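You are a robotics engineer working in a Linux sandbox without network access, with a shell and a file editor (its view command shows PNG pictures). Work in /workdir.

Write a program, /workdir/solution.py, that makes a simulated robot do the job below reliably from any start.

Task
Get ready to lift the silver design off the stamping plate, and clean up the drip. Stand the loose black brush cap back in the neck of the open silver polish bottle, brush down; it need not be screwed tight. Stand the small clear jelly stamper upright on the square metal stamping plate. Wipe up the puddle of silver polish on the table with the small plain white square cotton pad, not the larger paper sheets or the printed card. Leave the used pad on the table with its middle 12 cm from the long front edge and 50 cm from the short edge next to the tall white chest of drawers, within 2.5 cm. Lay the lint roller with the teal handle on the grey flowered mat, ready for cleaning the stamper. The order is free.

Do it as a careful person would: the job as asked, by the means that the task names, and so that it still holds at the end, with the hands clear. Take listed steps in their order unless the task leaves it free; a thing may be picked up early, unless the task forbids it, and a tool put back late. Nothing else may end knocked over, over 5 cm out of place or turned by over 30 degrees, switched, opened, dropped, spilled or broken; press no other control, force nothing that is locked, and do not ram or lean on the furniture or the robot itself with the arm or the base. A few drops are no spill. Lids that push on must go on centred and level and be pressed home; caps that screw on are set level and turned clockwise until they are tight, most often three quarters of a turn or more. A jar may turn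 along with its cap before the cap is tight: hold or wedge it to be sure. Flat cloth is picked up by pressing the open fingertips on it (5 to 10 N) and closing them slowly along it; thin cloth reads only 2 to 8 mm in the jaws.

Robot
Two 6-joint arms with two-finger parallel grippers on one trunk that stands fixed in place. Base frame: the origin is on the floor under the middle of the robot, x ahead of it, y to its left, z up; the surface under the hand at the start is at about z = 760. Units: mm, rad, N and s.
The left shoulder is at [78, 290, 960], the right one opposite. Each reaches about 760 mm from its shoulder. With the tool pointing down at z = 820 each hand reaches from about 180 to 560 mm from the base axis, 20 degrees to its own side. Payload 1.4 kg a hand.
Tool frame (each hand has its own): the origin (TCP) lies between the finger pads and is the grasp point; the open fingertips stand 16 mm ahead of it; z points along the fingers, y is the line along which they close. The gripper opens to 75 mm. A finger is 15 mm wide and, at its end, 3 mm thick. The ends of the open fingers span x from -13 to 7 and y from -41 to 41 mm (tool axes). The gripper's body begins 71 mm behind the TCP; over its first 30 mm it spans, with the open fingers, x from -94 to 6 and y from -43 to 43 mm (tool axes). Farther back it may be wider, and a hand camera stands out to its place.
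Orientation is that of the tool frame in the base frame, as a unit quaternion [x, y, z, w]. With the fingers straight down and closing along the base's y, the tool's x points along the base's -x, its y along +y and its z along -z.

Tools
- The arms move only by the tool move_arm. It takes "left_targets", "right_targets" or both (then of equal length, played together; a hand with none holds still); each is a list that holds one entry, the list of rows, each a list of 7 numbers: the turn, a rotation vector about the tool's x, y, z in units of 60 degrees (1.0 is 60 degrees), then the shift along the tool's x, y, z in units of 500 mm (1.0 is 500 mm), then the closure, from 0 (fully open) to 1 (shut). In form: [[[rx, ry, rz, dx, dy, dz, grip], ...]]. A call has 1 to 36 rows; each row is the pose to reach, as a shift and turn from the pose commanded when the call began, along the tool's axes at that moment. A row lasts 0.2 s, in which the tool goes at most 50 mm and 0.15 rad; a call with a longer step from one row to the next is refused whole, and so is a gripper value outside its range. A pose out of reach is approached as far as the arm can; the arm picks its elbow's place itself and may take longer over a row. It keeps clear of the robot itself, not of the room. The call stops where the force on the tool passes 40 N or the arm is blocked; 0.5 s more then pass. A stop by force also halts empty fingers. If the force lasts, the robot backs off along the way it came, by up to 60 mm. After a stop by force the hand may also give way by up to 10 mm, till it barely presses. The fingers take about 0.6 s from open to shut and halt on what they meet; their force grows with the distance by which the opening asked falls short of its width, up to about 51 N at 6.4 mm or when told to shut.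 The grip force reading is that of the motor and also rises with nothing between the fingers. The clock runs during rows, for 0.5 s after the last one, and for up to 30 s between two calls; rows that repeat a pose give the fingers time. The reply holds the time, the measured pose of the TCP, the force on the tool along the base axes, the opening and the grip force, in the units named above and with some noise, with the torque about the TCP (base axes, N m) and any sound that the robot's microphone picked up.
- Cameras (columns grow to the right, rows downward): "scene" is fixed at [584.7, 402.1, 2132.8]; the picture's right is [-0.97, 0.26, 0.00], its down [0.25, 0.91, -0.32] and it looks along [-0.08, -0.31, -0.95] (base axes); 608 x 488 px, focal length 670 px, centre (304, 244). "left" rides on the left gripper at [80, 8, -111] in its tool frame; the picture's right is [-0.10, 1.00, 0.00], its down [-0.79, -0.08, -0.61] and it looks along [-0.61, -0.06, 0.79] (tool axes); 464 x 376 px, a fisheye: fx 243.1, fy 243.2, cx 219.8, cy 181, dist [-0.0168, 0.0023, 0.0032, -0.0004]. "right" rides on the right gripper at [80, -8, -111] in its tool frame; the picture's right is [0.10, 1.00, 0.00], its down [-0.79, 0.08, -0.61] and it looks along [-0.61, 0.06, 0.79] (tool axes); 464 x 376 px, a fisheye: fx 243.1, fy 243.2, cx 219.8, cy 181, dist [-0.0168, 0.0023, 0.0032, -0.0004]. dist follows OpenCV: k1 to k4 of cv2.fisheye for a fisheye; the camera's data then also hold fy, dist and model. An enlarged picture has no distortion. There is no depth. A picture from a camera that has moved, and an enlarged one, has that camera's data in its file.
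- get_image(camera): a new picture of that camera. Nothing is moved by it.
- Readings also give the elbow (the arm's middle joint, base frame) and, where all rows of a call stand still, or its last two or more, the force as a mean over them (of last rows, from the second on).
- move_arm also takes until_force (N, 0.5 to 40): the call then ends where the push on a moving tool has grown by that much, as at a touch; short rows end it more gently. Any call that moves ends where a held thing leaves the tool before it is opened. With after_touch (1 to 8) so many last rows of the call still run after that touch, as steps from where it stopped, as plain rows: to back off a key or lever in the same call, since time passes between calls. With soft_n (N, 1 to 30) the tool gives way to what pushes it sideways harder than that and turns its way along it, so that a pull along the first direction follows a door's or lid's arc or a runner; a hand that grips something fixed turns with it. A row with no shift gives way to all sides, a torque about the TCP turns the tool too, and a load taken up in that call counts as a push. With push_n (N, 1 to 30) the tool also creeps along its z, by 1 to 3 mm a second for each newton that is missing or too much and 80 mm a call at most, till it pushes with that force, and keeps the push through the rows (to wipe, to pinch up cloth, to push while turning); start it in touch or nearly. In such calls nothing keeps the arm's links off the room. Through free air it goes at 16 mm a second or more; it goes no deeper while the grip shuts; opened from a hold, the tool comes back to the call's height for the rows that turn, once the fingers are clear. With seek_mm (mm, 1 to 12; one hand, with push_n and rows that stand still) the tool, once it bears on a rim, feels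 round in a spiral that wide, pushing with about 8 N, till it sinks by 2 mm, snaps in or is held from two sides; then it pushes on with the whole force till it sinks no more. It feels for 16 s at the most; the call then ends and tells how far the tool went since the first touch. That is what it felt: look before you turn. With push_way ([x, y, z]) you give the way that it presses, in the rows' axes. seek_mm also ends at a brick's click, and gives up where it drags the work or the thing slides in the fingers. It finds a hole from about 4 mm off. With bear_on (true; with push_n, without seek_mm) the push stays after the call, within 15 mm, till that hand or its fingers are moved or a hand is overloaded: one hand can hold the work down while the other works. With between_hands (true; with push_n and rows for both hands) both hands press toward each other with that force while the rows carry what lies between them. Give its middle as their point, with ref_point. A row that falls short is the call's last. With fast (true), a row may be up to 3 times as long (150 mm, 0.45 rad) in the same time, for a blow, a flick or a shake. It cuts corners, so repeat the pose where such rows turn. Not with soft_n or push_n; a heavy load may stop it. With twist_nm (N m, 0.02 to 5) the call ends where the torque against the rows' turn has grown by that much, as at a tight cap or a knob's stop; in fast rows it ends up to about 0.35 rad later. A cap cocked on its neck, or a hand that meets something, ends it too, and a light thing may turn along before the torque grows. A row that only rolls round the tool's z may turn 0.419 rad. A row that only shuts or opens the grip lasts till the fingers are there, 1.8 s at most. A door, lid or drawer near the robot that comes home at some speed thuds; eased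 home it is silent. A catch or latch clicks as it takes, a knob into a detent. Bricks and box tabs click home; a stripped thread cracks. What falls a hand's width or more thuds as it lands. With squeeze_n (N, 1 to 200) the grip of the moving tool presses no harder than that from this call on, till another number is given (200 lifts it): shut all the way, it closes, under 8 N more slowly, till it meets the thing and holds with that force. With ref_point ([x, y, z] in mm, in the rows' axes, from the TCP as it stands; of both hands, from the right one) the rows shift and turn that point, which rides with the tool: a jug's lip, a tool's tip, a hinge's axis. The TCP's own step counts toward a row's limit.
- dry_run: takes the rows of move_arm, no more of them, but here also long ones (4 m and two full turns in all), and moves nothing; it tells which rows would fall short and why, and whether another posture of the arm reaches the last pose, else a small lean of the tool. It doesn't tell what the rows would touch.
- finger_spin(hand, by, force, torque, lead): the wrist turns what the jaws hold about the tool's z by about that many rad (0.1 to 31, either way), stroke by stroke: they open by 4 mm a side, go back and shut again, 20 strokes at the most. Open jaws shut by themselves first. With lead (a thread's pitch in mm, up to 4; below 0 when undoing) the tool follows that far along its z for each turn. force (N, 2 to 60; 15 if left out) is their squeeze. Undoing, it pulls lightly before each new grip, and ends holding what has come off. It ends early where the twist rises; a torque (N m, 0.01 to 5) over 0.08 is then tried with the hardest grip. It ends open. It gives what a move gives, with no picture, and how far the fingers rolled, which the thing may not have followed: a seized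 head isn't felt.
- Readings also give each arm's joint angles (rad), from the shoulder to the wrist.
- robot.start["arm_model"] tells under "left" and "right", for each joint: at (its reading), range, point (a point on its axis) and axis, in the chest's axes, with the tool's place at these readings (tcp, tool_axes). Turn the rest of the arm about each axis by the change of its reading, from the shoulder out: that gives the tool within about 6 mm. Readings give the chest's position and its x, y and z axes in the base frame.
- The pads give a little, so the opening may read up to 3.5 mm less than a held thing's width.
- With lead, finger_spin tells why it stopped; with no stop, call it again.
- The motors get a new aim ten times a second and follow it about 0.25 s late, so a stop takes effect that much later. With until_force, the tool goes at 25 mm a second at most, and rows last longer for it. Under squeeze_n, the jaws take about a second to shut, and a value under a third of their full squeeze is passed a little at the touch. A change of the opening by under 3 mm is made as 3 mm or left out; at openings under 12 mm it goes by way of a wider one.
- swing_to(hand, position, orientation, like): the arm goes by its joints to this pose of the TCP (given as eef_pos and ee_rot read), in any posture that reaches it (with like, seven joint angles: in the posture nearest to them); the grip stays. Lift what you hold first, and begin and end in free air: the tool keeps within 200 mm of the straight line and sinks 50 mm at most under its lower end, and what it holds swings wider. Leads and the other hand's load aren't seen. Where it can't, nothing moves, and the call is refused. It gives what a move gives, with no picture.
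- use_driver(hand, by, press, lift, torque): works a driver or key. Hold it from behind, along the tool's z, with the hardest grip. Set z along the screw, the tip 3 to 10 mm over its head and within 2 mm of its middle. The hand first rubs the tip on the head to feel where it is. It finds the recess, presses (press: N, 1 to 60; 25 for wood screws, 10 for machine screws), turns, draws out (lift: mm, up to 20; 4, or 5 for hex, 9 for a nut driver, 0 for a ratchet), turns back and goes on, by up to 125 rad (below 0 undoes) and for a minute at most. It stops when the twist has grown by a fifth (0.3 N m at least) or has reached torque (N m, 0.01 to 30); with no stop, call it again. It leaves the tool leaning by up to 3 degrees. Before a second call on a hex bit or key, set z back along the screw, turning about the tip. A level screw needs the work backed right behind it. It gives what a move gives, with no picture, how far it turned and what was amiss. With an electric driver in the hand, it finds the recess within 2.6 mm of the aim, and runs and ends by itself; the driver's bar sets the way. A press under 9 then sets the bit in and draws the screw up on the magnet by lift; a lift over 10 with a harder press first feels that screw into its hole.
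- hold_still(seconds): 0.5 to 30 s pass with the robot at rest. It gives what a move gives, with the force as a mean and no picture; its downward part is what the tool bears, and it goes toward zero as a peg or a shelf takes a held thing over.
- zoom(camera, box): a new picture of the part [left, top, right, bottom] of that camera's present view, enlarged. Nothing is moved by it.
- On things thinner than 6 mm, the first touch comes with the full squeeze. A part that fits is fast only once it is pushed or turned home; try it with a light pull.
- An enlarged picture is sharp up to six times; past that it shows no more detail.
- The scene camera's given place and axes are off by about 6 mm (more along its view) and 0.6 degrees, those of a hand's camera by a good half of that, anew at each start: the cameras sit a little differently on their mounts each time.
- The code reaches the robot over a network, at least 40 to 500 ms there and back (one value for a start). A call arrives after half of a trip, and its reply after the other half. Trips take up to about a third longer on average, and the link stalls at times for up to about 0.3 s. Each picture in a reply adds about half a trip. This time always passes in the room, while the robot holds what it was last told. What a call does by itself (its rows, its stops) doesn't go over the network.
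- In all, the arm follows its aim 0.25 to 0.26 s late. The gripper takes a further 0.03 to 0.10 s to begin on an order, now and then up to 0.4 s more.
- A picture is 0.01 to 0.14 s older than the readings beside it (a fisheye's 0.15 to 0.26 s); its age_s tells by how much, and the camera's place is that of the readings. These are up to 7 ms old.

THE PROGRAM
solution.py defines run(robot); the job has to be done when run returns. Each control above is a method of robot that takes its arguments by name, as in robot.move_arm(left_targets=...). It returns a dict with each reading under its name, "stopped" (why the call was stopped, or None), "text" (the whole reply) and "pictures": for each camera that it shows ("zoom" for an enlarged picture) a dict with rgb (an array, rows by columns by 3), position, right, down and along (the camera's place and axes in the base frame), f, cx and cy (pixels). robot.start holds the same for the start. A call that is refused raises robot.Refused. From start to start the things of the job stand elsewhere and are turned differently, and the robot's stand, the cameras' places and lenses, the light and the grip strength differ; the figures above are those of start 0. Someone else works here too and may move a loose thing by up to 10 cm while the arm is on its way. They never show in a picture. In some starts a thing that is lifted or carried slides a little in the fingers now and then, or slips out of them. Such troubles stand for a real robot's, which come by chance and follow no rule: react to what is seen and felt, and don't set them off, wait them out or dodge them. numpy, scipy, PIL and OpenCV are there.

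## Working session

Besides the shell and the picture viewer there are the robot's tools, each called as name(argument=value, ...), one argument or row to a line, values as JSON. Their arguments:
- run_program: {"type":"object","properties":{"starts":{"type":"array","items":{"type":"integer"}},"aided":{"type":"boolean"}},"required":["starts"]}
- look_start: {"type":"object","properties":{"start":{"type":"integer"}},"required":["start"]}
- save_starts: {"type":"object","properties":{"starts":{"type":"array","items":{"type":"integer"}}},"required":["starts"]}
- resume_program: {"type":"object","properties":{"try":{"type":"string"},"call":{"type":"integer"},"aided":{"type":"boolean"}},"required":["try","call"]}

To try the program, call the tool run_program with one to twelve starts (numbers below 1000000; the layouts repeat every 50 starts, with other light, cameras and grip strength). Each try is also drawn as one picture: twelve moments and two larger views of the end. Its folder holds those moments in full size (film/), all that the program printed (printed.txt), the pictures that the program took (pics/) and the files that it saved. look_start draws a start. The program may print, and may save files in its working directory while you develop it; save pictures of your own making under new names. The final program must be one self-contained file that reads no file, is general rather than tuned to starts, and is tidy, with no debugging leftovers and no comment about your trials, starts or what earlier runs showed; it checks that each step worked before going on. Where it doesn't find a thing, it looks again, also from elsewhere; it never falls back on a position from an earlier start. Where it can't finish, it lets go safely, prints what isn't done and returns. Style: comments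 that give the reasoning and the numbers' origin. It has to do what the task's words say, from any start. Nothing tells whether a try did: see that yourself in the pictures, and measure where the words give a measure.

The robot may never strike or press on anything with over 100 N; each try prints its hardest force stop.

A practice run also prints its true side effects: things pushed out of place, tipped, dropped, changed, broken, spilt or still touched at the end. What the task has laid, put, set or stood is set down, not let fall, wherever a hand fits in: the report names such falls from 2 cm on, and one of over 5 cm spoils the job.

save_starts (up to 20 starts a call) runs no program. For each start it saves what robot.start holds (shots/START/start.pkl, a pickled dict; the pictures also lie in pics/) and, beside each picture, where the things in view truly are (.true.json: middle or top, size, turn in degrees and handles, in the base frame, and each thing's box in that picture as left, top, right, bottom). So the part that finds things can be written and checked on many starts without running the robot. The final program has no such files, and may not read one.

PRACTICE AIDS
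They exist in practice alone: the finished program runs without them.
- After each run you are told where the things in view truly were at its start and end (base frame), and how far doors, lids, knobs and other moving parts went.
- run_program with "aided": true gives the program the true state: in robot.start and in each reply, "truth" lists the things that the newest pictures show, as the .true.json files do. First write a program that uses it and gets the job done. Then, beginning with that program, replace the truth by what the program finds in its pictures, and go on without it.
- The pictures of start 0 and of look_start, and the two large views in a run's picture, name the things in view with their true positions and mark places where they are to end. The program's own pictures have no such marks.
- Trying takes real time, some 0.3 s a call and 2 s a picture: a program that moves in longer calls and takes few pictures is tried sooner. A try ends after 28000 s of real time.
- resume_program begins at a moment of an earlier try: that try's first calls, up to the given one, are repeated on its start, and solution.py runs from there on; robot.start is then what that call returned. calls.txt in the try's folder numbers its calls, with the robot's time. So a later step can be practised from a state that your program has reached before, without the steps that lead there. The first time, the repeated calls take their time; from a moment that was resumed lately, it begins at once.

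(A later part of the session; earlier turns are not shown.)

```bash
cd /workdir && cat src/d_plan.py
```

```text
# ---------------------------------------------------------------- planning

def hand_shape(arm, opening):
    """The hand as balls (x, y, z, radius) in tool axes; from its description and side views."""
    balls = []
    for z, back, thick in ((15.5, -9, 3), (9, -14, 3.5), (2, -19, 4.5), (-6, -25, 6), (-14, -30, 9.5),
                           (-23, -37, 13), (-33, -47, 17.5), (-45, -63, 23), (-57, -86, 28)):
        for x in np.linspace(6.5, back, int((6.5 - back) / 10) + 2):
            for y in (opening / 2, opening / 2 + thick):
                balls += [(x, y, z, 0), (x, -y, z, 0)]
    for x in np.linspace(-2, -89, 6):
        for y in np.linspace(-1, 1, 6):
            balls += [(x, y * max(38, opening / 2 + 21), -69, 9), (x, y * 38, -86, 9)]
    balls += [(-44, 0, -110, 34), (-44, 0, -135, 34), (-44, 0, -165, 40), (-44, 0, -200, 40), (-85, 0, -103, 16)]
    x, y, z = arm.mount[0]
    balls += [(rod, y, z - 12, 7) for rod in range(-10, 80, 10)] + [(x + 7.5, y, z - 10, 18)]
    return np.array(balls, float)


# An obstacle is a pair: a function that gives the level distance of points from it, and its top.
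TABLE = (lambda points: np.zeros(points.shape[:-1]), MAT_Z)


def block(x, radius, top, half=(0, 0), ahead=0.0):
    """An obstacle at a thing's place: a rectangle, so far ahead along its heading, with a rim."""
    R = turn(2, x[2] if len(x) > 2 else 0.0)[:2, :2]

    def distance(points):
        local = (points[..., :2] - x[:2]) @ R - [ahead, 0]
        return np.linalg.norm(np.maximum(np.abs(local) - half, 0), axis=-1) - radius

    return distance, top


def robot_stand(facing):
    """The plate that bears the robot's arms; it may jut over the table."""
    return block(np.array([0, 0, facing]), 0, 863, (122, 420), 47)


def clearance(balls, p, R, obstacles):
    """For each pose, the least gap between balls that ride with it and the obstacles."""
    points = p[:, None] + balls[:, :3] @ R.transpose(0, 2, 1)
    radii = np.broadcast_to(balls[:, 3], points.shape[:2])
    gaps = np.full(radii.shape, 40.0)
    for distance, top in obstacles:
        low = points[..., 2] - radii < top + 40
        gap = np.hypot(np.maximum(distance(points[low]), 0), np.maximum(points[low][:, 2] - top, 0)) - radii[low]
        gaps[low] = np.minimum(gaps[low], gap)
    return gaps.min(1)


def raised(arm, p, height, plumb=10.0):
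    """A place over p: straight up at first, then also a little nearer, for the reach's sake."""
    return p + height * UP - 0.25 * max(height - plumb, 0) * unit((p - arm.shoulder) * [1, 1, 0])


def stretch(arm, p, R, plumb=10.0):
    """How near poses and the way down to them are to the arm's limits; infinite beyond them."""
    cost = 0.0
    for place in (p, raised(arm, p, max(45, plumb), plumb)):
        q, spare = arm.solve(place, R)
        room = np.minimum(q - LOW, HIGH - q).min(-1)
        near = 2 * np.exp(-np.abs(spare) / 8) + np.exp(-np.abs(room) / 0.06)
        cost = cost + np.where((spare > 5) & (room > 0.02), near, np.inf)
    return cost


def crowding(arm, p, R, opening, obstacles, plumb=10.0):
    """How near the hand comes to things, at poses and on the way down; infinite where it touches."""
    balls = hand_shape(arm, opening)
    gaps = [clearance(balls, raised(arm, p, height, plumb), R, obstacles) for height in (0, 12, 28)]
    gap = np.min(gaps + [clearance(balls[balls[:, 2] < -20], p, R, [TABLE])], 0)
    return np.where(gap > 1.5, 3 * np.exp(-np.abs(gap) / 5), np.inf)


def cheapest(cost, further):
    """The least of cost + further(indices) and its index; further is slow, and never below 0."""
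    order = np.argsort(cost)[:min(np.isfinite(cost).sum(), 12000)]
    best = (np.inf, 0)
    for first in range(0, len(order), 400):
        part = order[first:first + 400]
        if cost[part[0]] > best[0]:
            break
        total = cost[part] + further(part)
        best = min(best, (total.min(), part[total.argmin()]))
    return best


def grasp_axes(axis, across, pitch, roll):
    """Tool axes for holding a rod: the fingers close across it and point pitch off its axis.

    They come from the side opposite to across, rolled about the axis; the hand's body lies over
    the end to which the axis points, its camera over the other.
    """
    inward = np.cos(roll)[:, None] * across + np.sin(roll)[:, None] * np.cross(axis, across)
    z = np.cos(pitch)[:, None] * axis + np.sin(pitch)[:, None] * inward
    x = np.cos(pitch)[:, None] * inward - np.sin(pitch)[:, None] * axis
    return np.stack([x, np.cross(z, x), z], -1)
```

```bash
cd /workdir && cat src/f_survey.py && cat src/h_job.py
```

```text
# ---------------------------------------------------------------- the table as a whole

class Survey:
    """What the scene camera shows while the arms are parked.

    left tells where things were last left, and stands where the nail stands were at the last look.
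    """

    def __init__(self, mat, robot_stand, left, stands):
        self.mat, self.robot_stand = mat, robot_stand
        mat.refresh()
        self.half = np.abs(mat.outline() - mat.centre).max(0)[:2]
        self.near = Plan(mat.views, mat.centre, self.half, 0.4, 25)
        middle, half = at_height(mat.centre + [-130, 40, 0], TABLE_Z), (320, 500)
        self.wide = Plan(mat.scene.cover(corners(middle, half), 0.9), middle, half, 1.0)
        self.places, self.left = {}, left
        for shape in (BOTTLE, CAPPED, PLATE, CAP, STAMPER):
            self.seek(shape, self.near)
        for shape in (ROLLER, PAD):
            self.seek(shape, self.wide)
        self.stands = self._stands(stands)
        self.clutter = self._clutter()

    def __getitem__(self, shape):
        return self.places.get(shape)

    def seek(self, shape, plan):
        """Notes the place at which a plan shows a thing, if it does."""
        found = shape.find(plan, 16, self.left.get(shape))
        if shape is STAMPER:  # the rings of stands and bottles are like its own, but far clearer
            rings = [ring for rival in (NAIL_STAND, BOTTLE, CAPPED) for ring in rival.find(plan, 16)]
            found = [(x, score) for x, score in found
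                     if all(np.linalg.norm(x - place) > 26 or rival < max(0.45, 1.3 * score) for place, rival in rings)]
        for x, score in found:
            if score > shape.least and self._credible(shape, x):
                self.places[shape] = x
                return

    def _credible(self, shape, x):
        if shape is CAPPED:  # the other bottles have caps, too
            return self[BOTTLE] is None and CAPPED in self.left and np.linalg.norm(x - self.left[CAPPED]) < 110
        if shape is CAP:
            return self[CAPPED] is None
        if shape is PLATE:  # a corner of the mat has two of its sides
            return self.on_mat(lifted(x, MAT_Z), 36)
        return shape is not PAD or not self.on_mat(lifted(x, MAT_Z), 0)  # the sheets lie on the mat

    def _stands(self, earlier):
        """Those in sight, and those that a fallen roller may hide."""
        roller = [] if self[ROLLER] is None else ROLLER.blocks(self[ROLLER])
        hidden = [x for x in earlier if any(distance(x) < 25 for distance, _ in roller)]
        others, stands = [x for x in (self[BOTTLE], self[CAPPED], self[STAMPER]) if x is not None], []
        for x in [x for x, score in NAIL_STAND.find(self.near) if score > NAIL_STAND.least] + hidden:
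            if all(np.linalg.norm(x - other) > 29 for other in others + stands):  # nearer, it is the same ring
                stands.append(x)
        return stands

    def on_mat(self, points, margin):
        return (np.abs(self.mat.local(points)) < MAT_HALF - margin).all(-1)

    def around(self):
        """A sharp plan that also takes in the table round the mat."""
        return Plan(self.mat.scene.cover(self.mat.outline(125), 0.4), self.mat.centre, self.half + 125, 0.4)

    def obstacles(self, without=None):
        things = [(shape, x) for shape, x in self.places.items() if shape is not without]
        things += [(NAIL_STAND, x) for x in self.stands]
        return [part for shape, x in things for part in shape.blocks(x)] + self.clutter + [self.robot_stand]

    def _clutter(self):
        """Whatever has sharp edges beside and behind the mat, taken as tall as it might be for its width."""
        plan = self.wide
        shade = np.log(plan.view.rgb + 12.0)
        sharp = np.linalg.norm(plan.blurred(shade, 0.9) - plan.blurred(shade, 2.5), axis=2) > 0.04
        sharp &= ndimage.minimum_filter(plan.seen, 15) & ~self.on_mat(plan.points, -9)
        sharp &= self.mat.local(plan.points)[..., 0] > -MAT_HALF[0] - 10
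        for shape, x in self.places.items():
            for distance, _ in shape.blocks(x):
                sharp &= distance(plan.points) > 20
        found = []
        for gap, width, height in ((3, 4, 15), (8, 22, 72), (3, 58, 180)):  # pens, polish bottles, jars
            mask = ndimage.binary_fill_holes(cv2.morphologyEx(np.uint8(broad(sharp, 1)), cv2.MORPH_CLOSE, disc(gap)))
            mask &= ~self.on_mat(plan.points, -9)
            found.append((plan.distance_to(broad(mask, width / 2)), TABLE_Z + height))
        return found

    def bare_mat(self):
        """A function that tells how far points lie inside the part of the mat on which nothing is."""
        plan = self.near
        shade, mat = np.log(grey(plan.view.rgb) + 12), self.on_mat(plan.points, 0) & plan.seen
        pale = np.maximum(plan.relief, shade - np.percentile(shade[mat], 30) - 0.25)
        taken = broad(plan.blurred(pale, 1.0) > 0.3, 14 / plan.step) | ~mat  # sheets and cards
        things = self.obstacles(ROLLER)
        if self[PLATE] is not None:
            things.append(block(self[PLATE], 0, MAT_Z, (30, 30)))
        for distance, _ in things:
            taken |= distance(plan.points) < 1
        inside = plan.distance_to(taken)
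        return lambda points: inside(points) * self.on_mat(points, 0)

    def puddles(self, plan):
        """The patches of polish on the bare table, as their points in a plan of 1 mm, the largest first.

        Silver is hardly darker than the table, but bluer by about 8 per cent, also in a shadow.
        """
        shade = np.log(plan.view.rgb + 12.0)
        tint = plan.blurred(shade[..., 2] - shade[..., 0], 1.5)
        tint -= cv2.resize(ndimage.median_filter(tint[::5, ::5], 19), tuple(plan.view.size))
        before_mat = -MAT_HALF[0] - self.mat.local(plan.points)[..., 0]
        bare = ndimage.minimum_filter(plan.seen, 15) & (before_mat > 10) & (before_mat < 215)  # within the table
        things = self.obstacles() + ([] if self[PAD] is None else [block(self[PAD], 0, TABLE_Z, (27, 27))])
        for distance, _ in things:
            bare &= distance(plan.points) > 5
        distance, top = self.robot_stand  # it is bluish, too, and may be in the line of sight
        bare &= distance(plan.view.C + (plan.points - plan.view.C) / plan.zoom(top)) > 20
        bluish = np.uint8(broad((tint > 0.03) & bare, 2))
        labels, _ = ndimage.label(cv2.morphologyEx(bluish, cv2.MORPH_CLOSE, disc(8)))  # a shadow can split it
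        found = []
        for label, box in enumerate(ndimage.find_objects(labels), 1):
            around = tuple(slice(max(side.start - 8, 0), side.stop + 8) for side in box)
            patch = labels[around] == label
            plain = np.abs(plan.relief[around][cv2.dilate(np.uint8(patch), disc(7)) > 0]) < 0.4
            if patch.sum() > 40 and max(patch.shape) < 120 and plain.mean() > 0.95 and tint[around][patch].max() < 0.2:
                found.append(plan.points[around][patch])
        return sorted(found, key=len, reverse=True)


def table_edge(view, start, out, half, least):
    """A point of the table's edge and its outward direction, if so many mm of it are seen; else None.

    It is sought along rays from start outward, up to half to either side. The wooden floor beyond
    the edge is far redder than the table; a shadow's edge makes no such step.
    """
    side, offsets, reach = np.cross(UP, out), np.arange(-half, half + 1, 2.0), np.arange(360.0)
    points = start + offsets[:, None, None] * side + reach[:, None] * out
    shade = np.log(view.sample(points) + 12.0)
    step = ndimage.gaussian_filter(shade[..., 0] - shade[..., 2], (0.7, 3), order=(0, 1))
    step *= ndimage.minimum_filter1d(view.inset(points) > 0, 17, axis=1)
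    first = (step > 0.015).argmax(1)
    k, rise = peak(np.where(np.abs(reach - first[:, None] - 5) <= 8, step, 0))
    offsets, k = offsets[rise > 0.02], k[rise > 0.02]
    places, slopes = combinations(reach, np.linspace(-0.1, 0.1, 41))
    votes = np.abs(k - places[:, None] - slopes[:, None] * offsets) < 2
    good = votes[votes.sum(1).argmax()]
    if 2 * good.sum() < least:
        return None
    slope, place = np.polyfit(offsets[good], k[good], 1)
    middle = offsets[good].mean()
    return start + middle * side + (place + slope * middle) * out, unit(out - slope * side)


# ---------------------------------------------------------------- wiping

class PadSlide:
    """Slides the pad over the table under the fingertips, along the first route that an arm can do.

    A route is a list of stops: x, y, and within how many mm. The pace is 25 mm a second; slower,
    the pad soaks up no more, and only pushes what it cannot hold ahead of it as one bead.
    """

    OPENING, PUSH, STEP = 24.0, 1, 5.0  # the joints' friction adds some newtons to the push

    def __init__(self, arms, survey, routes):
        self.x, self.pressing = survey[PAD], False
        for self.stops in routes:
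            self.cost, self.R, self.arm = min((self.plan(arm, survey) for arm in arms), key=lambda plan: plan[0])
            if np.isfinite(self.cost):
                return
        raise Trouble("neither arm can slide the pad along its way")

    def plan(self, arm, survey):
        """The hand keeps its axes all the way, and a centimetre of reach in hand for its corrections."""
        places = lifted(np.array([self.x[:2]] + [stop[:2] for stop in self.stops]), PAD.z + FINGER[3, 2])
        azimuth = np.radians(np.arange(-120, 121, 5.0))
        R, cost = leaning(azimuth, 0.0), (azimuth + 0.96 * arm.sign) ** 2  # this way the camera also sees the mat
        for p in polyline(places, 3):
            p = np.tile(p, (len(R), 1))
            cost += stretch(arm, p, R) + crowding(arm, p, R, self.OPENING, survey.obstacles())
            cost += survey.robot_stand[0](p + R @ arm.mount[0]) < 5  # from over the stand the pad is hidden
            cost[arm.solve(p, R)[1] < 10] = np.inf
        return cost.min(), R[cost.argmin()], arm

    def over(self, height):
        return lifted(self.x, PAD.z + FINGER[3, 2] + height), self.R

    def run(self):
        self.arm.swing([self.arm.aside(300, 400, 0.5), self.arm.solve(*self.over(130))[0]], opening=self.OPENING)
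        self.press()
        while self.stops:
            *stop, within = self.stops[0]
            self.slide(stop, within)
            self.stops = self.stops[1:]

    def press(self):
        arm = self.arm
        arm.swing([arm.solve(*self.over(60))[0]], opening=self.OPENING)
        arm.locate()
        for height, reach in ((22, 12), (4, 6)):
            self.x = sight(arm, PAD, self.x, reach)
            arm.approach(*self.over(height))
        self.pressing = True
        arm.play([arm.aim] * 8, push_n=self.PUSH)

    def slide(self, stop, within):
        """The joints' friction and the pad's slip take up a part of each go, so each is checked by sight."""
        arm = self.arm
        for _ in range(8):
            way, before = lifted(stop - self.x[:2], 0.0), arm.pose()[0]
            if np.linalg.norm(way) < within:
                return
            arm.glide(before + way, self.STEP, push_n=self.PUSH)
            arm.locate()
            here = arm.pose()[0]
            self.x = self.x + at_height(here - before, 0)
            self.x = sight(arm, PAD, self.x, 10)
            if np.linalg.norm(here[:2] - self.x[:2]) > 14:  # the fingers have slid toward its edge
                self.release()
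                self.press()
        if np.linalg.norm(stop - self.x[:2]) > within + 10:
            raise Trouble("the pad does not follow the fingers")

    def clings(self, pressed):
        """Whether the pad has come up with the fingers, wholly or by an edge; flat, it scores over 0.45."""
        view = self.arm.picture()
        held, flat = PAD.fit(view.placed(pressed.C, pressed.R), self.x, 5)[1], PAD.fit(view, self.x, 10)[1]
        return flat < max(held, 0.4)

    def release(self):
        """Takes the sideways pull off, lest the hand flick the pad, and lifts.

        A wet pad can cling to the fingertips; then they are spread farther before the next lift.
        """
        arm = self.arm
        for opening in (32, 50, OPEN) if self.pressing else ():
            p, R = arm.forward(arm.joints())
            arm.play(arm.rows([arm.inverse(at_height(p, arm.aim[0][2]), R)[0]], 8))
            arm.jaws(opening)
            pressed = arm.camera()
            for _ in range(4):  # the aim has crept down by an unknown way
                if arm.camera().C[2] < pressed.C[2] + 14:
                    arm.glide(arm.pose()[0] + 18 * UP, 4)
            arm.locate()
            if not self.clings(pressed):
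                break
            arm.glide(self.over(2)[0], 4)
        if self.pressing:
            arm.rise(30)
            arm.swing([arm.inverse(*arm.aim)[0]])
        self.pressing = False


# ---------------------------------------------------------------- the job

class Job:
    """Looks, does the first step that is still open, and looks again, till all are done."""

    TRIES = 6
    FROM_FRONT, FROM_SIDE = 120.0, 500.0  # the pad's place
    # From where the right hand sees an edge of the table and the mat: x and y from the mat, z, lean.
    FRONT_VIEWS = (-300, -360, 1000, 0), (-300, -400, 1000, 0), (-300, -400, 1030, 0.15)
    SIDE_VIEWS = (-230, -430, 1000, 0.15), (-260, -480, 1020, 0.2), (-230, -470, 980, 0.1)

    def __init__(self, robot):
        self.robot = robot
        self.arms = [Arm(robot, side) for side in ("right", "left")]
        for arm in self.arms:
            for y in (470, 400, 330):  # over the plain table the fingers' outlines are clear
                arm.swing([arm.aside(300, y, 0.6)])
                if arm.find_fingers():
                    break
        centre, yaw = thrice(lambda: find_mat(SceneCamera(robot, 0.0).picture(), np.array([600, 0, MAT_Z]), 84))
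        facing = -yaw  # the mat's long side runs along the table's front
        self.robot_stand = robot_stand(facing)
        for arm in self.arms:
            arm.face(facing)
            arm.park()
        self.mat = thrice(lambda: Mat(SceneCamera(robot, facing), turn(2, facing) @ centre))
        for arm in self.arms:
            self.calibrate(arm)
        self.survey = self.pad_goal = self.lean = None
        self.left = {}
        self.roller_laid, self.wipes = False, 0

    def calibrate(self, arm):
        """Sees the mat in postures as different as those that the steps will need."""
        arm.mat = self.mat
        near = unit((arm.shoulder - self.mat.centre) * [1, 1, 0])
        for short, z, lean, roll in ((160, 900, 0.25, 0), (85, 880, 0.55, 1.5), (85, 880, 0.55, -1.5),
                                     (50, 880, 0.75, 0)):
            arm.swing([arm.toward(at_height(self.mat.centre + short * near, z), lean, roll)])
            arm.locate()
        arm.park()

    # -- finding

    def other_plans(self):
        yield self.survey.around()
        yield from self.hand_plans(0.6)

    def hand_plans(self, step):
        """The parts of the table that each hand can get over."""
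        for arm in self.arms[::-1]:
            plans = []
            for x, y, lean in ((-290, 380, 0), (-290, 130, 0), (-130, 100, 0.35), (-130, 300, 0.35)):
                arm.swing([arm.toward(at_height(self.mat.centre + [x, -arm.sign * y, 0], 960), lean)], opening=OPEN)
                view, (p, R) = arm.locate() or arm.picture(), arm.pose()
                plans.append(Plan([view], at_height(p + 250 * R[:, 2], MAT_Z), (190, 190), step))
            arm.park()
            yield from plans

    def need(self, *shapes):
        plans = self.other_plans()
        while missing := [shape for shape in shapes if self.survey[shape] is None]:
            plan = next(plans, None)
            if plan is None:
                raise Trouble(f"{missing[0].name} is nowhere to be seen")
            for shape in missing:
                self.survey.seek(shape, plan)

    def edge_by_hand(self, poses, *rays):
        """A table's edge as the right hand sees it, best from where it also sees the mat and thus knows its place.

        A robot that stands at a slant does not get to those places; it looks from where the hand parks.
        """
        arm, edge = self.arms[0], None
        try:
            for dx, dy, z, lean in poses:
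                p = at_height(self.mat.centre + [dx, dy, 0], z)
                if not 180 < np.linalg.norm((p - arm.shoulder)[:2]) < 560:
                    continue
                arm.swing([arm.aside(300, 400, 0.5), arm.solve(p, leaning(-0.4, lean))[0]], opening=OPEN)
                self.robot.hold_still(seconds=0.5)
                picture = arm.picture()
                located = self.mat.locate(picture, 12) or self.mat.locate(picture, 36)
                seen = table_edge(located or picture, *rays)
                edge = seen or edge
                if seen and located:
                    break
        finally:
            arm.park()
        edge = edge or table_edge(arm.picture(), *rays) or table_edge(self.mat.scene.picture(), *rays)
        if edge is None:
            raise Trouble("the table's edge is not to be seen")
        return edge

    def find_pad_goal(self):
        """Measures from the table's edges. The chest of drawers is at its right end.

        That end is mostly beyond the scene camera's picture, and the robot's stand may hide the front edge.
        """
        if self.pad_goal is None:
            start, back = at_height(self.mat.centre + [-200, 0, 0], TABLE_Z), heading(np.pi)
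            front, out = (table_edge(self.mat.scene.picture(), start - [0, 100, 0], back, 400, 160)
                          or self.edge_by_hand(self.FRONT_VIEWS, start - [0, 550, 0], back, 150, 80))
            right = np.cross(UP, out)
            start = front - 160 * out + ((start - front) @ right + 480) * right
            side, _ = self.edge_by_hand(self.SIDE_VIEWS, start, right, 150, 30)
            self.pad_goal = (front - self.FROM_FRONT * out + ((side - front) @ right - self.FROM_SIDE) * right)[:2]
        return self.pad_goal

    # -- the steps, and how each is seen to be done

    def perform(self, action):
        try:
            action.run()
        finally:
            with contextlib.suppress(Trouble):
                action.release()
            action.arm.withdraw()

    def cap_is_in(self):
        return self.survey[CAPPED] is not None and np.linalg.norm(self.lean) < STRAIGHT

    def put_cap_in(self):
        apart = self.survey[CAP] is not None and self.survey[BOTTLE] is not None
        if self.lean is None or apart:
            self.need(CAP, BOTTLE)
            action = CapErrand(self.arms, self.survey)
        else:
            action = CapPinch(self.arms, self.survey, self.left[CAPPED], self.lean)
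        try:
            self.perform(action)
        finally:
            if action.lean is not None:
                self.left[CAPPED], self.lean = action.bottle, action.lean

    def stamper_stands(self):
        stamper, plate = self.survey[STAMPER], self.survey[PLATE]
        return stamper is not None and plate is not None and np.linalg.norm(stamper - plate[:2]) < 12

    def stand_stamper(self):
        self.need(STAMPER, PLATE)
        if not self.stamper_stands():
            self.left[STAMPER] = self.left[PLATE] = self.survey[PLATE]
            self.perform(StamperErrand(self.arms, self.survey))

    def roller_lies(self):
        """If it has slipped out over the mat, it is taken up again and laid down properly."""
        x = self.survey[ROLLER]
        return (self.roller_laid and x is not None
                and self.survey.on_mat(lifted(x, MAT_Z) + np.outer([-60, 95], heading(x[2])), 0).all())

    def lay_roller(self):
        self.need(ROLLER)
        if not self.roller_lies():
            self.roller_laid = False
            self.perform(RollerErrand(self.arms, self.survey))
            self.roller_laid = True

    def is_wiped(self):
        """The pad is full with about four fifths of the puddle's 1100 mm²; the rest can only be thinned out."""
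        left = sum(map(len, self.survey.puddles(self.survey.wide)))
        return self.wipes > 0 and left < (90 if self.wipes == 1 else 350)

    def find_puddle(self):
        for plan in itertools.chain([self.survey.wide], self.hand_plans(1.0)):
            for puddle in self.survey.puddles(plan):
                return puddle.mean(0)
        raise Trouble("the puddle is nowhere to be seen")

    def wipe(self):
        """Round the puddle, then through it in one straight stroke that goes on to the pad's place.

        What the pad cannot hold would be left as a bead where the stroke turns or ends; a long
        stroke rubs it out. The lane leaves room for half the puddle and half the pad's diagonal.
        """
        self.need(PAD)
        goal, middle = (*self.find_pad_goal(), 6), self.find_puddle()
        axes = -turn(2, self.mat.yaw)[:2, :2].T  # away from the mat, and to the right

        def stop(aside, along, within):
            return (*(middle[:2] + [aside, along] @ axes), within)

        pad, place = ((np.array(p[:2]) - middle[:2]) @ axes.T for p in (self.survey[PAD], goal))
        aside = 68 if self.robot_stand[0](middle) > 121 else -68  # the hand needs 5 cm beside the robot's stand
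        lane = [stop(aside, along, 12) for along in (62, -62) if along < pad[1] + 30]
        slant = np.clip(place[0] / max(place[1], 1), -0.25, 0.25)
        strokes = [[stop(-62 * s, -62, 5), stop(far * s, far, 35), goal] for s, far in ((slant, 200), (0, 150))]
        strokes += [[stop(0, -62, 5), stop(0, far, 20)] for far in (200, 150, 100)]  # for the other arm to go on
        slide = PadSlide(self.arms, self.survey, [lane + stroke for stroke in strokes])
        to_come = len(slide.stops) - len(lane) - 1
        try:
            self.slide_pad(slide)
        finally:
            self.wipes += len(slide.stops) <= to_come

    def pad_lies(self):
        """Of the 25 mm allowed, 8 are kept for the errors of measuring."""
        pad = self.survey[PAD]
        return pad is not None and self.pad_goal is not None and np.linalg.norm(pad[:2] - self.pad_goal) < 17

    def leave_pad(self):
        """Where no arm reaches both the pad and its place, one brings it half way for the other."""
        self.need(PAD)
        goal = self.find_pad_goal()
        if not self.pad_lies():
            half_way = (goal + self.survey[PAD][:2]) / 2
            self.slide_pad(PadSlide(self.arms, self.survey, [[(*goal, 6)], [(*half_way, 15)]]))

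    def slide_pad(self, slide):
        try:
            self.perform(slide)
        finally:
            self.left[PAD] = slide.x

    def work(self):
        """Returns the steps that are not done. The cap is first, since it lies against the plate."""
        steps = {"stand the brush cap in the bottle": (self.cap_is_in, self.put_cap_in),
                 "stand the stamper on the plate": (self.stamper_stands, self.stand_stamper),
                 "lay the lint roller on the mat": (self.roller_lies, self.lay_roller),
                 "wipe up the puddle": (self.is_wiped, self.wipe),
                 "leave the pad at its place": (self.pad_lies, self.leave_pad)}
        tries = dict.fromkeys(steps, 0)
        while True:
            stands = self.survey.stands if self.survey else []
            self.survey = thrice(lambda: Survey(self.mat, self.robot_stand, self.left, stands))
            undone = [name for name, (done, _) in steps.items() if not done()]
            name = min(undone, key=lambda name: tries[name] // 2, default=None)  # after two tries, others go first
            if name is None or tries[name] >= self.TRIES:
                return undone
            tries[name] += 1
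            try:
                steps[name][1]()
            except (Trouble, self.robot.Refused, ValueError) as trouble:  # the last: a fit had nothing to go on
                print(f"Could not {name} this time: {trouble}")


def run(robot):
    try:
        undone = Job(robot).work()
    except (Trouble, robot.Refused, ValueError) as trouble:
        print(f"The job is not done: {trouble}")
        return
    print("Not done: " + "; ".join(undone) if undone else "All steps are done.")
```

```bash
cd /workdir && cat src/c_arm.py && cat dev.py && ls runs/058_start38 | head -20
```

```text
# ---------------------------------------------------------------- arms

# Joint ranges and link lengths as robot.start["arm_model"] gives them (its third joint is fixed).
LOW = np.array([-2.583, -1.536, 0.035, -1.536, 0.035, -2.059])
HIGH = np.array([3.019, 2.059, 3.054, 1.536, 3.107, 2.059])
UPPER_ARM, FOREARM, FOREARM_BEND = 264.0, np.hypot(60, 245), np.arctan2(60, 245)
WRIST_TO_TCP = np.array([44.0, 0.0, 166.3])
OPEN = 75.0
# A finger's outline as its camera sees it, in tool axes, with y counted from the pad.
FINGER = np.array([(-29, 0, -14), (-20.5, 0, 0), (-8, 0, 15.5), (6.5, 0, 15.5), (6.5, 1.9, 15.8), (6.5, 2.3, 15.2),
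                   (6.5, 4.3, 4), (6.5, 6.4, -8), (6.5, 7.8, -16)])


class Arm:
    """One arm. Poses given to it and by it are true ones, as the hand camera sees them on the mat.

    The readings differ from the truth mostly by a fixed offset of each joint. These offsets are
    fitted to all sightings so far; what is left of the last sighting is applied near to it.
    """

    # Expected sizes of: joint offsets, the shoulder's place, the links' sag.
    PRIOR = np.array([0.04] * 6 + [8.0] * 3 + [0.015] * 2)

    def __init__(self, robot, side):
        self.robot, self.side = robot, side
        self.sign = 1.0 if side == "right" else -1.0
        self.reply = robot.start
        self.face(0.0)
        self.closure = 0.0
        self.mat = None
        self.errors = np.zeros(len(self.PRIOR))
        self.sightings = []
        self.rest = None
        self.lens = View(robot.start["pictures"][side])
        p, R = np.array(self.reply[side + "_eef_pos"]), Rotation.from_quat(self.reply[side + "_ee_rot"]).as_matrix()
        self.mount = R.T @ (self.lens.C - p), R.T @ self.lens.R

    # -- readings and kinematics

    def face(self, facing):
        self.facing, self.shoulder = facing, turn(2, facing) @ [60.0, -300.0 * self.sign, 960.0]
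        self.anchor()

    def joints(self):
        return np.delete(self.reply[self.side + "_joint angles"], 2)

    def width(self):
        return self.reply[self.side + "_width"]

    def links(self, q):
        """Shoulder, elbow, both wrist points, and the tool's place and axes, for joint angles."""
        R = turn(2, self.facing + self.sign * q[..., 0])
        points = [self.shoulder + R @ [20.0, 0, 0]]
        for joint, link in ((1, [0, 0, UPPER_ARM]), (2, [-60.0, 0, 245]), (3, [0, 0, 74.0])):
            R = R @ turn(1, q[..., joint])
            points.append(points[-1] + R @ link)
        R = R @ turn(0, self.sign * (q[..., 4] - np.pi / 2)) @ turn(2, self.sign * q[..., 5])
        return (*points, points[-1] + R @ WRIST_TO_TCP, R)

    def forward(self, q):
        return self.links(q)[4:]

    def inverse(self, p, R):
        """Joint angles (elbow up) for tool poses, and by how much the arm could stretch farther."""
        x, z = R[..., 0], R[..., 2]
        wrist = p - R @ WRIST_TO_TCP - self.shoulder
        azimuth = np.arctan2(wrist[..., 1], wrist[..., 0])
        out, side = heading(azimuth), heading(azimuth + np.pi / 2)
        pitch = np.arctan2((z * out).sum(-1), z[..., 2]) % (2 * np.pi)
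        r = (wrist * out).sum(-1) - 20 - 74 * np.sin(pitch)
        h = wrist[..., 2] - 74 * np.cos(pitch)
        span = np.hypot(r, h)
        bend = np.arccos(np.clip((span ** 2 - UPPER_ARM ** 2 - FOREARM ** 2) / (2 * UPPER_ARM * FOREARM), -1, 1))
        lift = np.arctan2(r, h) - np.arctan2(FOREARM * np.sin(bend), UPPER_ARM + FOREARM * np.cos(bend))
        x0 = np.cos(pitch)[..., None] * out - np.sin(pitch)[..., None] * UP
        roll = np.arctan2((x * np.cross(z, x0)).sum(-1), (x * x0).sum(-1))
        yaw = -np.arcsin(np.clip((z * side).sum(-1), -1, 1))
        elbow = bend + FOREARM_BEND
        base = (azimuth - self.facing + np.pi) % (2 * np.pi) - np.pi
        q = [self.sign * base, lift, elbow, pitch - lift - elbow, np.pi / 2 + self.sign * yaw, self.sign * roll]
        return np.stack(q, -1), UPPER_ARM + FOREARM - span

    def _offsets(self, q, errors):
        sag = np.zeros_like(q)
        forearm = np.sin(q[..., 1] + q[..., 2] - FOREARM_BEND)
        sag[..., 1] = errors[9] * (np.sin(q[..., 1]) + forearm / 2)
        sag[..., 2] = errors[10] * forearm
        return errors[:6] + sag

    def _modelled(self, q, errors):
        p, R = self.forward(q + self._offsets(q, errors))
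        return p + errors[6:9], R

    def _leftover(self, q):
        if self.rest is None:
            return np.zeros(6)
        near, rest = self.rest
        return np.exp(-np.sum((q - near) ** 2, -1) / 0.25)[..., None] * rest

    def true_pose(self, q):
        p, R = self._modelled(q, self.errors)
        rest = self._leftover(q)
        return p + rest[..., :3], spin(rest[..., 3:]) @ R

    def pose(self):
        return self.true_pose(self.joints())

    def solve(self, p, R):
        """The joint readings at which the tool truly has a pose, and the reach to spare."""
        p = p - self.errors[6:9]
        q, _ = self.inverse(p, R)
        rest = self._leftover(q - self._offsets(q, self.errors))
        q, spare = self.inverse(p - rest[..., :3], spin(-rest[..., 3:]) @ R)
        q = q - self._offsets(q, self.errors)
        bend = q[..., 2] - FOREARM_BEND  # the controller, too, must take the elbow for bent
        return q, np.minimum(spare, (UPPER_ARM + FOREARM) * bend * np.abs(bend) / 8)

    def toward(self, p, lean, roll=0.0):
        """Joint angles with the fingers leaning outward at a place, or as near to it as the arm gets."""
        out = unit((p - self.shoulder) * [1, 1, 0])
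        R = leaning(np.arctan2(out[1], out[0]), lean) @ turn(2, roll)
        q, spare = self.solve(p - np.arange(0, 400, 10)[:, None] * out, R)
        return q[np.argmax(spare > 6)]

    # -- the hand camera

    def _camera(self, p, R):
        return p + R @ self.mount[0], R @ self.mount[1]

    def find_fingers(self):
        """Corrects the camera's place on the hand by the outlines of the open fingers."""
        p, R = self.pose()
        view = self.enlarged(p + np.array([[6, 39, 15], [6, -39, 15]]) @ R.T, 14).placed(*self.mount)
        finger = polyline(FINGER, 4) + [0, self.width() / 2, 0]
        offset = np.zeros(3)
        for blur, reach, step, halvings in ((3, 12, 1, 0), (1.2, 1, 0.25, 1)):
            edges = Edges(view, blur)
            offset, score = search(lambda v: edges.score([v[:, None] + finger * [1, s, 1] for s in (1, -1)]),
                                   offset, [reach] * 3, [step] * 3, halvings)
        if score > 0.55:
            self.mount = self.mount[0] - offset, self.mount[1]
        return score > 0.55

    def camera(self):
        return self.lens.placed(*self._camera(*self.pose()))

    def picture(self):
        picture = self.robot.get_image(camera=self.side)["pictures"][self.side]
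        return View(picture).placed(*self._camera(*self.pose()))

    def enlarged(self, points, margin=8):
        """An enlarged picture of the part of the view that holds the points."""
        camera = self.camera()
        uv = camera.pixels(points)
        half = max((np.ptp(uv, axis=0) / 2).max() + margin, 40)
        middle = (uv.min(0) + uv.max(0)) / 2
        box = np.concatenate([np.maximum(middle - half, 0), np.minimum(middle + half, camera.size)])
        if (box[2:] - box[:2]).min() < 20:
            raise Trouble("the place to look at is out of the hand camera's view")
        view = View(self.robot.zoom(camera=self.side, box=box.tolist())["pictures"]["zoom"])
        return view.placed(camera.C, camera.R)

    def locate(self):
        """Finds the hand's true pose over the mat. Returns the picture, or None if it did not."""
        self.reply = self.robot.hold_still(seconds=0.5)
        picture = self.picture()
        view = self.mat.locate(picture, 12) if self.sightings else None
        view = view or self.mat.locate(picture, 36)  # 6 degrees and 20 mm at the worst
        if view is None:
            return None
        q = self.joints()
        self.sightings = [s for s in self.sightings if np.abs(s[0] - q).max() > 0.04] + [(q, view.C, view.R)]
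        qs, Cs, Rs = map(np.array, zip(*self.sightings))

        def misses(errors):  # the joints' play is about 1.5 mm and 0.3 degrees
            C, R = self._camera(*self._modelled(qs, errors))
            turns = rotvec(R @ Rs.transpose(0, 2, 1))
            return np.concatenate([(C - Cs).ravel() / 1.5, turns.ravel() / 0.005, errors / self.PRIOR])

        self.errors = least_squares(misses, self.errors, x_scale=self.PRIOR, loss="soft_l1", f_scale=2).x
        R = view.R @ self.mount[1].T
        p_model, R_model = self._modelled(q, self.errors)
        self.rest = q, np.concatenate([view.C - R @ self.mount[0] - p_model, rotvec(R @ R_model.T)])
        return view

    # -- motion

    def anchor(self):
        """Counts the aim, which the readings do not tell, from where the arm now rests."""
        self.aim = self.forward(self.joints())

    def play(self, poses, opening=None, **options):
        """Sends poses (as the readings count them), a row each."""
        if opening is not None:
            self.closure = float(np.clip(1 - opening / OPEN, 0, 1))
        for first in range(0, len(poses), 36):
            p0, R0 = self.aim
            part = poses[first:first + 36]
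            rows = [[*(rotvec(R0.T @ R) / (np.pi / 3)), *(R0.T @ (p - p0) / 500), self.closure] for p, R in part]
            self.reply = self.robot.move_arm(**{self.side + "_targets": [np.array(rows).tolist()]}, **options)
            self.aim = part[-1]
            if self.reply["stopped"] or "out of reach" in self.reply["text"]:
                self.anchor()
                raise Trouble(f"the {self.side} arm was stopped: {self.reply['stopped'] or 'out of reach'}")

    @staticmethod
    def feasible(stations):
        """The elbow stays bent, 5 mm short of full reach, where the controller is still steady.

        Shoulder and wrist make up for that, so that only reach is lost.
        """
        stations = np.asarray(stations)
        lacking = np.maximum(FOREARM_BEND + 0.28 - stations[..., 2:3], 0)
        return np.clip(stations + lacking * [0, -0.5, 1, -0.5, 0, 0], LOW + 0.005, HIGH - 0.005)

    def rows(self, stations, step):
        """Poses along straight lines in joint space, from the present aim through the stations."""
        poses, q0 = [], self.inverse(*self.aim)[0]
        for q1 in stations:
            p, R = self.forward(np.linspace(q0, q1, 21))
            longest = max(np.linalg.norm(np.diff(p, axis=0), axis=1).max() / step,
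                          np.linalg.norm(rotvec(R[1:] @ R[:-1].transpose(0, 2, 1)), axis=1).max() / 0.13)
            count = max(1, int(np.ceil(20 * longest)))
            poses += zip(*self.forward(np.linspace(q0, q1, count + 1)[1:]))
            q0 = q1
        return poses

    def swing(self, stations, step=40, opening=None):
        """A move through free air that ends with a dying wiggle.

        The wiggle frees the joints of their friction's lag (up to 10 mm), so that the arm rests
        where it is aimed.
        """
        stations, wiggle = self.feasible(stations), np.array([1, 1, -1, 1.5, 1.5, 1.5]) * 0.014
        ending = [np.clip(stations[-1] + a * wiggle, LOW, HIGH) for a in (1, -0.8, 0.6, -0.4, 0.2, 0)]
        self.play(self.rows(stations, step) + [self.forward(q) for q in ending], opening)
        self.anchor()

    def glide(self, stops, step=2.5, R=None, **options):
        """Goes through true places near by, at step mm a row, and turns to R if that is far off.

        The aim keeps the lead that it has on the tool, so the joints' friction costs nothing as long
        as they keep their direction. A turn reverses some of them, and spoils the place by 2 mm.
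        """
        p, axes = self.pose()
        turning = rotvec((axes if R is None else R) @ axes.T)
        turning *= np.linalg.norm(turning) > 0.035
        path = np.vstack([p, stops])
        lengths = np.linalg.norm(np.diff(path, axis=0, prepend=path[:1]), axis=1).cumsum()
        parts = np.linspace(0, 1, int(max(lengths[-1] / step, np.linalg.norm(turning) / 0.03)) + 2)
        points = np.stack([np.interp(parts * lengths[-1], lengths, c) for c in path.T], 1)
        q, _ = self.solve(points, spin(parts[:, None] * turning) @ axes)
        self.play(list(zip(*self.forward(self.feasible(self.inverse(*self.aim)[0] + q[1:] - q[0])))), **options)

    def approach(self, p, R):
        self.glide(p, R=R)
        self.locate()

    def nudge(self, target, point=np.zeros(3)):
        """Takes a point of the tool (in its axes) to a place near by; returns how it is seen to miss.

        Only the base, the shoulder and the wrist's pitch move, which hardly turns the tool. The
        elbow's friction would swallow 2 degrees at each change of direction.
        """
        steps = np.eye(6)[[0, 1, 3]]
        p, R = self.true_pose(self.joints() + 1e-3 * np.vstack([np.zeros(6), steps]))
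        places = p + R @ point
        change = 1e-3 * np.linalg.solve((places[1:] - places[0]).T, target - places[0]) @ steps
        self.play(self.rows([self.feasible(self.inverse(*self.aim)[0] + change)], 2.5))
        self.locate()
        p, R = self.pose()
        return p + R @ point - target

    def settle(self, p, within, tries=3):
        """Nudges the hand to a place, till it is seen within so many mm of it, level and in height."""
        for _ in range(tries):
            miss = self.nudge(p)
            if np.linalg.norm(miss[:2]) < within[0] and abs(miss[2]) < within[1]:
                return
        if np.linalg.norm(miss) > 7:
            raise Trouble(f"the {self.side} hand does not get to where it is sent")

    def rise(self, height):
        """The aim goes 8 mm farther than the tool is to, for the play of the joints as they reverse."""
        p = self.pose()[0]
        self.glide([raised(self, p, h) + 8 * UP for h in (10, height)], 6)

    def withdraw(self):
        """Goes up, as far as it can reach, and parks."""
        p, R = self.pose()
        with contextlib.suppress(Trouble):
            self.rise(50)
        with contextlib.suppress(Trouble):
            self.swing([self.solve(raised(self, p, 130), R)[0]])
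        self.park()

    def jaws(self, opening, **options):
        self.play([self.aim] * 3, opening, **options)
        return self.width()

    def aside(self, x, y, azimuth):
        """Joint angles for a high place, fingers down; x ahead of the robot, y and azimuth to the arm's side."""
        p = turn(2, self.facing) @ [x, -y * self.sign, 1005.0]
        return self.inverse(p, leaning(self.facing - azimuth * self.sign, 0.0))[0]

    def park(self):
        """Goes where the arm hides nothing from the scene camera."""
        thrice(lambda: self.swing([self.aside(300, 400, 0.5), self.aside(130, 490, 1.22)]))
"""development helpers: build, record and replay"""
import glob,pickle,os,json,numpy as np
from PIL import Image
def source(): return ''.join(open(f).read() for f in sorted(glob.glob('/workdir/src/*.py')))
def load():
    import types,sys
    open('/tmp/built_%d.py'%os.getpid(),'w').write(source())
    m=types.ModuleType('main');exec(compile(source(),'/tmp/built_%d.py'%os.getpid(),'exec'),m.__dict__);return m
def strip(r):
    r=dict(r);r['pictures']={k:{a:b for a,b in v.items() if a!='rgb'} for k,v in r.get('pictures',{}).items()};return r
class Rec:
    def __init__(s,robot):
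        if 'scene' not in robot.start.get('pictures',{}) or 'left' not in robot.start['pictures']:
            st=dict(robot.hold_still(seconds=.5));st['pictures']={c:robot.get_image(camera=c)['pictures'][c] for c in ('scene','left','right')};robot.start=st
        s.r=robot;s.start=robot.start;s.Refused=robot.Refused;s.f=open('calls.pkl','wb');pickle.dump(('start',{},strip(robot.start)),s.f);s.n=0;s.last=robot.start
    def __getattr__(s,name):
        def call(**kw):
            r=getattr(s.r,name)(**kw);s.n+=1;s.last=r;pickle.dump((name,kw,strip(r)),s.f);s.f.flush();return r
        return call
def calls(run):
    out=[];f=open(f'/workdir/runs/{run}/calls.pkl','rb')
    while True:
        try: out.append(pickle.load(f))
        except EOFError: return out
_idx={}
def index(run,C):
    if run not in _idx:
        fs=sorted((f for f in os.listdir(f'/workdir/runs/{run}/pics') if f.endswith('.png') and f[0].isdigit()),key=lambda f:int(f.split('_')[0]))
        nums=sorted({int(f.split('_')[0]) for f in fs})
        ns=[n for n,c in enumerate(C) if c[2]['pictures']]
        _idx[run]=dict(zip(ns,nums))
    return _idx[run]
def reply(run,n,C=None):
    C=C or calls(run);r=dict(C[n][2]);i=index(run,C)
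    r['pictures']={k:dict(v,rgb=np.array(Image.open(f'/workdir/runs/{run}/pics/{i[n]:03d}_{k}.png').convert('RGB'))) for k,v in r['pictures'].items()};return r
def rgb(run,n,C=None): return list(reply(run,n,C)['pictures'].values())[0]['rgb']
class End(BaseException): pass
class Replay:
    class Refused(Exception): pass
    def __init__(s,run): s.run=run;s.C=calls(run);s.n=0;s.start=s.last=reply(run,0,s.C)
    def __getattr__(s,name):
        def call(**kw):
            s.n+=1
            if s.n>=len(s.C) or s.C[s.n][0]!=name: raise End(s.n,name)
            s.last=reply(s.run,s.n,s.C);return s.last
        return call
def things(r):
    T={}
    for o in r['truth']:
        if o['name']=='polish brush cap' and 'polish brush cap' in T and o['tilt']<30: continue
        T[o['name']]=o
    return T
def keep(tag,view,**extra):
    with open('views.pkl','ab') as f: pickle.dump((tag,dict(view.__dict__),extra),f)
def views(run,M):
    out=[];f=open(f'/workdir/runs/{run}/views.pkl','rb')
    while True:
        try: t,d,e=pickle.load(f)
        except EOFError: return out
        v=M.View.__new__(M.View);v.__dict__.update(d);v.tag=t;v.extra=e;out.append(v)
calls.pkl
calls.txt
film
film.png
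log.txt
pics
printed.txt
solution.py
views.pkl
```

```bash
cd /workdir && cat runs/058_start38/printed.txt | cut -c1-200 | head -40; cat runs/058_start38/log.txt | cut -c1-200 | head -40; ls runs/058_start38/pics | head -30
```

```text
Could not stand the brush cap in the bottle this time: neither arm can take the brush cap to its place
Could not stand the brush cap in the bottle this time: neither arm can take the brush cap to its place
Could not stand the stamper on the plate this time: neither arm can take the stamper to its place
Could not stand the stamper on the plate this time: neither arm can take the stamper to its place
Could not lay the lint roller on the mat this time: neither arm can take the lint roller to its place
Could not lay the lint roller on the mat this time: neither arm can take the lint roller to its place
Could not wipe up the puddle this time: the cotton pad is not where it was
Could not leave the pad at its place this time: the cotton pad is not where it was
Could not leave the pad at its place this time: the cotton pad is not where it was
Could not stand the brush cap in the bottle this time: neither arm can take the brush cap to its place
Could not stand the brush cap in the bottle this time: neither arm can take the brush cap to its place
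Could not stand the stamper on the plate this time: neither arm can take the stamper to its place
Could not stand the stamper on the plate this time: neither arm can take the stamper to its place
Could not lay the lint roller on the mat this time: neither arm can take the lint roller to its place
Could not lay the lint roller on the mat this time: neither arm can take the lint roller to its place
Could not stand the brush cap in the bottle this time: neither arm can take the brush cap to its place
Could not stand the brush cap in the bottle this time: neither arm can take the brush cap to its place
Could not stand the stamper on the plate this time: neither arm can take the stamper to its place
Could not stand the stamper on the plate this time: neither arm can take the stamper to its place
Could not lay the lint roller on the mat this time: neither arm can take the lint roller to its place
Could not lay the lint roller on the mat this time: neither arm can take the lint roller to its place
Not done: stand the brush cap in the bottle; stand the stamper on the plate; lay the lint roller on the mat
calls 646 time None real 1861s goal err [ 0.7 -6.6]
[59] SURVEY open bottle [-96.5  49.3] | plate [-8.6 11.7 35.6] | brush cap [-20.8 -20.2  24.4] | stamper [-56.3 109.1] | lint roller [-316.9  357.4 -169.7] | cotton pad [-250.4 -146.5    7.3] stands 3
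[59] Could not stand the brush cap in the bottle this time: neither arm can take the brush cap to its place
[75] SURVEY open bottle [-96.5  49.3] | plate [-8.6 11.7 35.6] | brush cap [-20.8 -20.2  24.4] | stamper [-57.4 109. ] | lint roller [-316.8  357.4 -169.7] | cotton pad [-250.4 -146.5    7. ] stands 3
[75] Could not stand the brush cap in the bottle this time: neither arm can take the brush cap to its place
[91] SURVEY open bottle [-96.5  49.3] | plate [-8.6 11.7 35.6] | brush cap [-20.7 -20.2  24.4] | stamper [-56.4 109.2] | lint roller [-316.8  357.5 -169.8] | cotton pad [-250.4 -146.5    7. ] stands 3
[91] Could not stand the stamper on the plate this time: neither arm can take the stamper to its place
[107] SURVEY open bottle [-96.5  49.3] | plate [-8.6 11.7 35.6] | brush cap [-20.7 -20.2  24.4] | stamper [-57.4 109. ] | lint roller [-316.8  357.4 -169.7] | cotton pad [-250.4 -146.5    7. ] stands 
[107] Could not stand the stamper on the plate this time: neither arm can take the stamper to its place
[123] SURVEY open bottle [-96.5  49.3] | plate [-8.6 11.7 35.6] | brush cap [-20.8 -20.3  24.4] | stamper [-56.3 109.1] | lint roller [-316.8  357.5 -169.7] | cotton pad [-250.5 -146.5    7.5] stands 
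[123] Could not lay the lint roller on the mat this time: neither arm can take the lint roller to its place
[139] SURVEY open bottle [-96.5  49.3] | plate [-8.6 11.7 35.6] | brush cap [-20.8 -20.2  24.4] | stamper [-57.4 109. ] | lint roller [-316.9  357.4 -169.7] | cotton pad [-250.4 -146.5    7. ] stands 
[139] Could not lay the lint roller on the mat this time: neither arm can take the lint roller to its place
[155] SURVEY open bottle [-96.5  49.3] | plate [-8.6 11.7 35.8] | brush cap [-20.7 -20.2  24.4] | stamper [-56.4 109.2] | lint roller [-316.8  357.5 -169.7] | cotton pad [-250.4 -146.5    7.3] stands 
[156]   edge [339.1 301.8 760. ] [-1.  0.  0.] (array([123.1, 532.1, 760. ]), array([-1.,  0.,  0.]))
[158]   edge [275.1 -77.4 760. ] [-0. -1.  0.] (array([ 332.5, -351.6,  760. ]), array([-0., -1.,  0.]))
[158] PAD GOAL error [ 0.7 -6.6]
[158] PADSLIDE left cost 6.1 [[221.  344.2  12. ]
 [222.8 468.2  12. ]
 [302.4 467.    5. ]
 [249.4 205.7  35. ]
 [238.1 149.7   6. ]]
[163]    fit the cotton pad moved [-0.3 -0.1] [-0.2] score 1.04 reach 3 camz 947
[163]    fit the cotton pad moved [-0.4  0. ] [-0.4] score 1.04 reach 12 camz 947
[166]   approach z 800 [0.6 2.8 6.3] 1.1deg
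[167]    fit the cotton pad moved [0.  0.4] [-0.2] score 0.84 reach 3 camz 911
[167]    fit the cotton pad moved [0.  0.4] [-0.2] score 0.84 reach 6 camz 911
[170]   approach z 782 [1.5 1.3 0.4] 1.2deg
[171]   pressed [2.1 2.  4.1]
[175]    fit the cotton pad moved [1.6 1.7] [-1.3] score 0.70 reach 10 camz 886
[175]    fit the cotton pad moved [1.5 1.7] [-1.3] score 0.70 reach 3 camz 886
[179]    fit the cotton pad moved [0.6 0. ] [0.] score 0.70 reach 10 camz 886
[179]    fit the cotton pad moved [0.7 0. ] [0.] score 0.70 reach 3 camz 886
[179]   slid, pad off [7.8 3.2] hand off pad [0.  0.3 4.8] F [2.7, -3.9, 5.3]
[183]    fit the cotton pad moved [-1.6 -1.6] [0.7] score 0.56 reach 10 camz 887
[183]    fit the cotton pad moved [-1.6 -1.5] [0.6] score 0.56 reach 3 camz 887
[187]    fit the cotton pad moved [-0.3  0.2] [0.3] score 0.62 reach 10 camz 886
[187]    fit the cotton pad moved [-0.4  0.1] [0.4] score 0.62 reach 3 camz 886
[187]   slid, pad off [-6.2  0.5] hand off pad [2.  1.7 5.1] F [-4.5, 0.7, 4.2]
[191]    fit the cotton pad moved [0.2 0.8] [0.7] score 0.69 reach 10 camz 885
[191]    fit the cotton pad moved [0.2 0.9] [0.8] score 0.69 reach 3 camz 885
000_left.json
000_left.png
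000_right.json
000_right.png
000_scene.json
000_scene.png
002_zoom.json
002_zoom.png
005_zoom.json
005_zoom.png
006_scene.json
006_scene.png
010_scene.json
010_scene.png
011_zoom.json
011_zoom.png
012_zoom.json
012_zoom.png
013_zoom.json
013_zoom.png
014_zoom.json
014_zoom.png
015_zoom.json
015_zoom.png
016_zoom.json
016_zoom.png
017_zoom.json
017_zoom.png
018_zoom.json
018_zoom.png
```

look_start(
  start=38,
)

```text
time: 0.0
left_eef_pos: [298.8, 147.1, 999.9]
left_ee_rot: [0.0, 1.0, -0.003, -0.001]
left_contact_force: [-0.1, -0.2, -0.3]
left_torque: [0.0, 0.02, 0.01]
left_width: 75.1
left_grip_force: 0.1
left_joint angles: [0.494, 0.19, 0.0, 1.539, 1.412, 1.566, 0.492]
left_elbow: [121.1, 267.1, 1218.8]
right_eef_pos: [311.5, -116.6, 999.3]
right_ee_rot: [-0.001, 1.0, 0.003, -0.003]
right_contact_force: [0.1, -0.3, -0.6]
right_torque: [-0.02, 0.01, -0.02]
right_width: 75.1
right_grip_force: 0.1
right_joint angles: [0.552, 0.297, 0.0, 1.407, 1.438, 1.562, 0.55]
right_elbow: [143.0, -248.9, 1211.9]
chest position: [-0.1, -0.1, 960.0]
chest axes: [[1.0, 0.0, 0.0], [0.0, 1.0, 0.0], [0.0, 0.0, 1.0]]
pictures: runs/059_start38/pics/000_scene.png, runs/059_start38/pics/000_right.png, runs/059_start38/pics/000_left.png
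```

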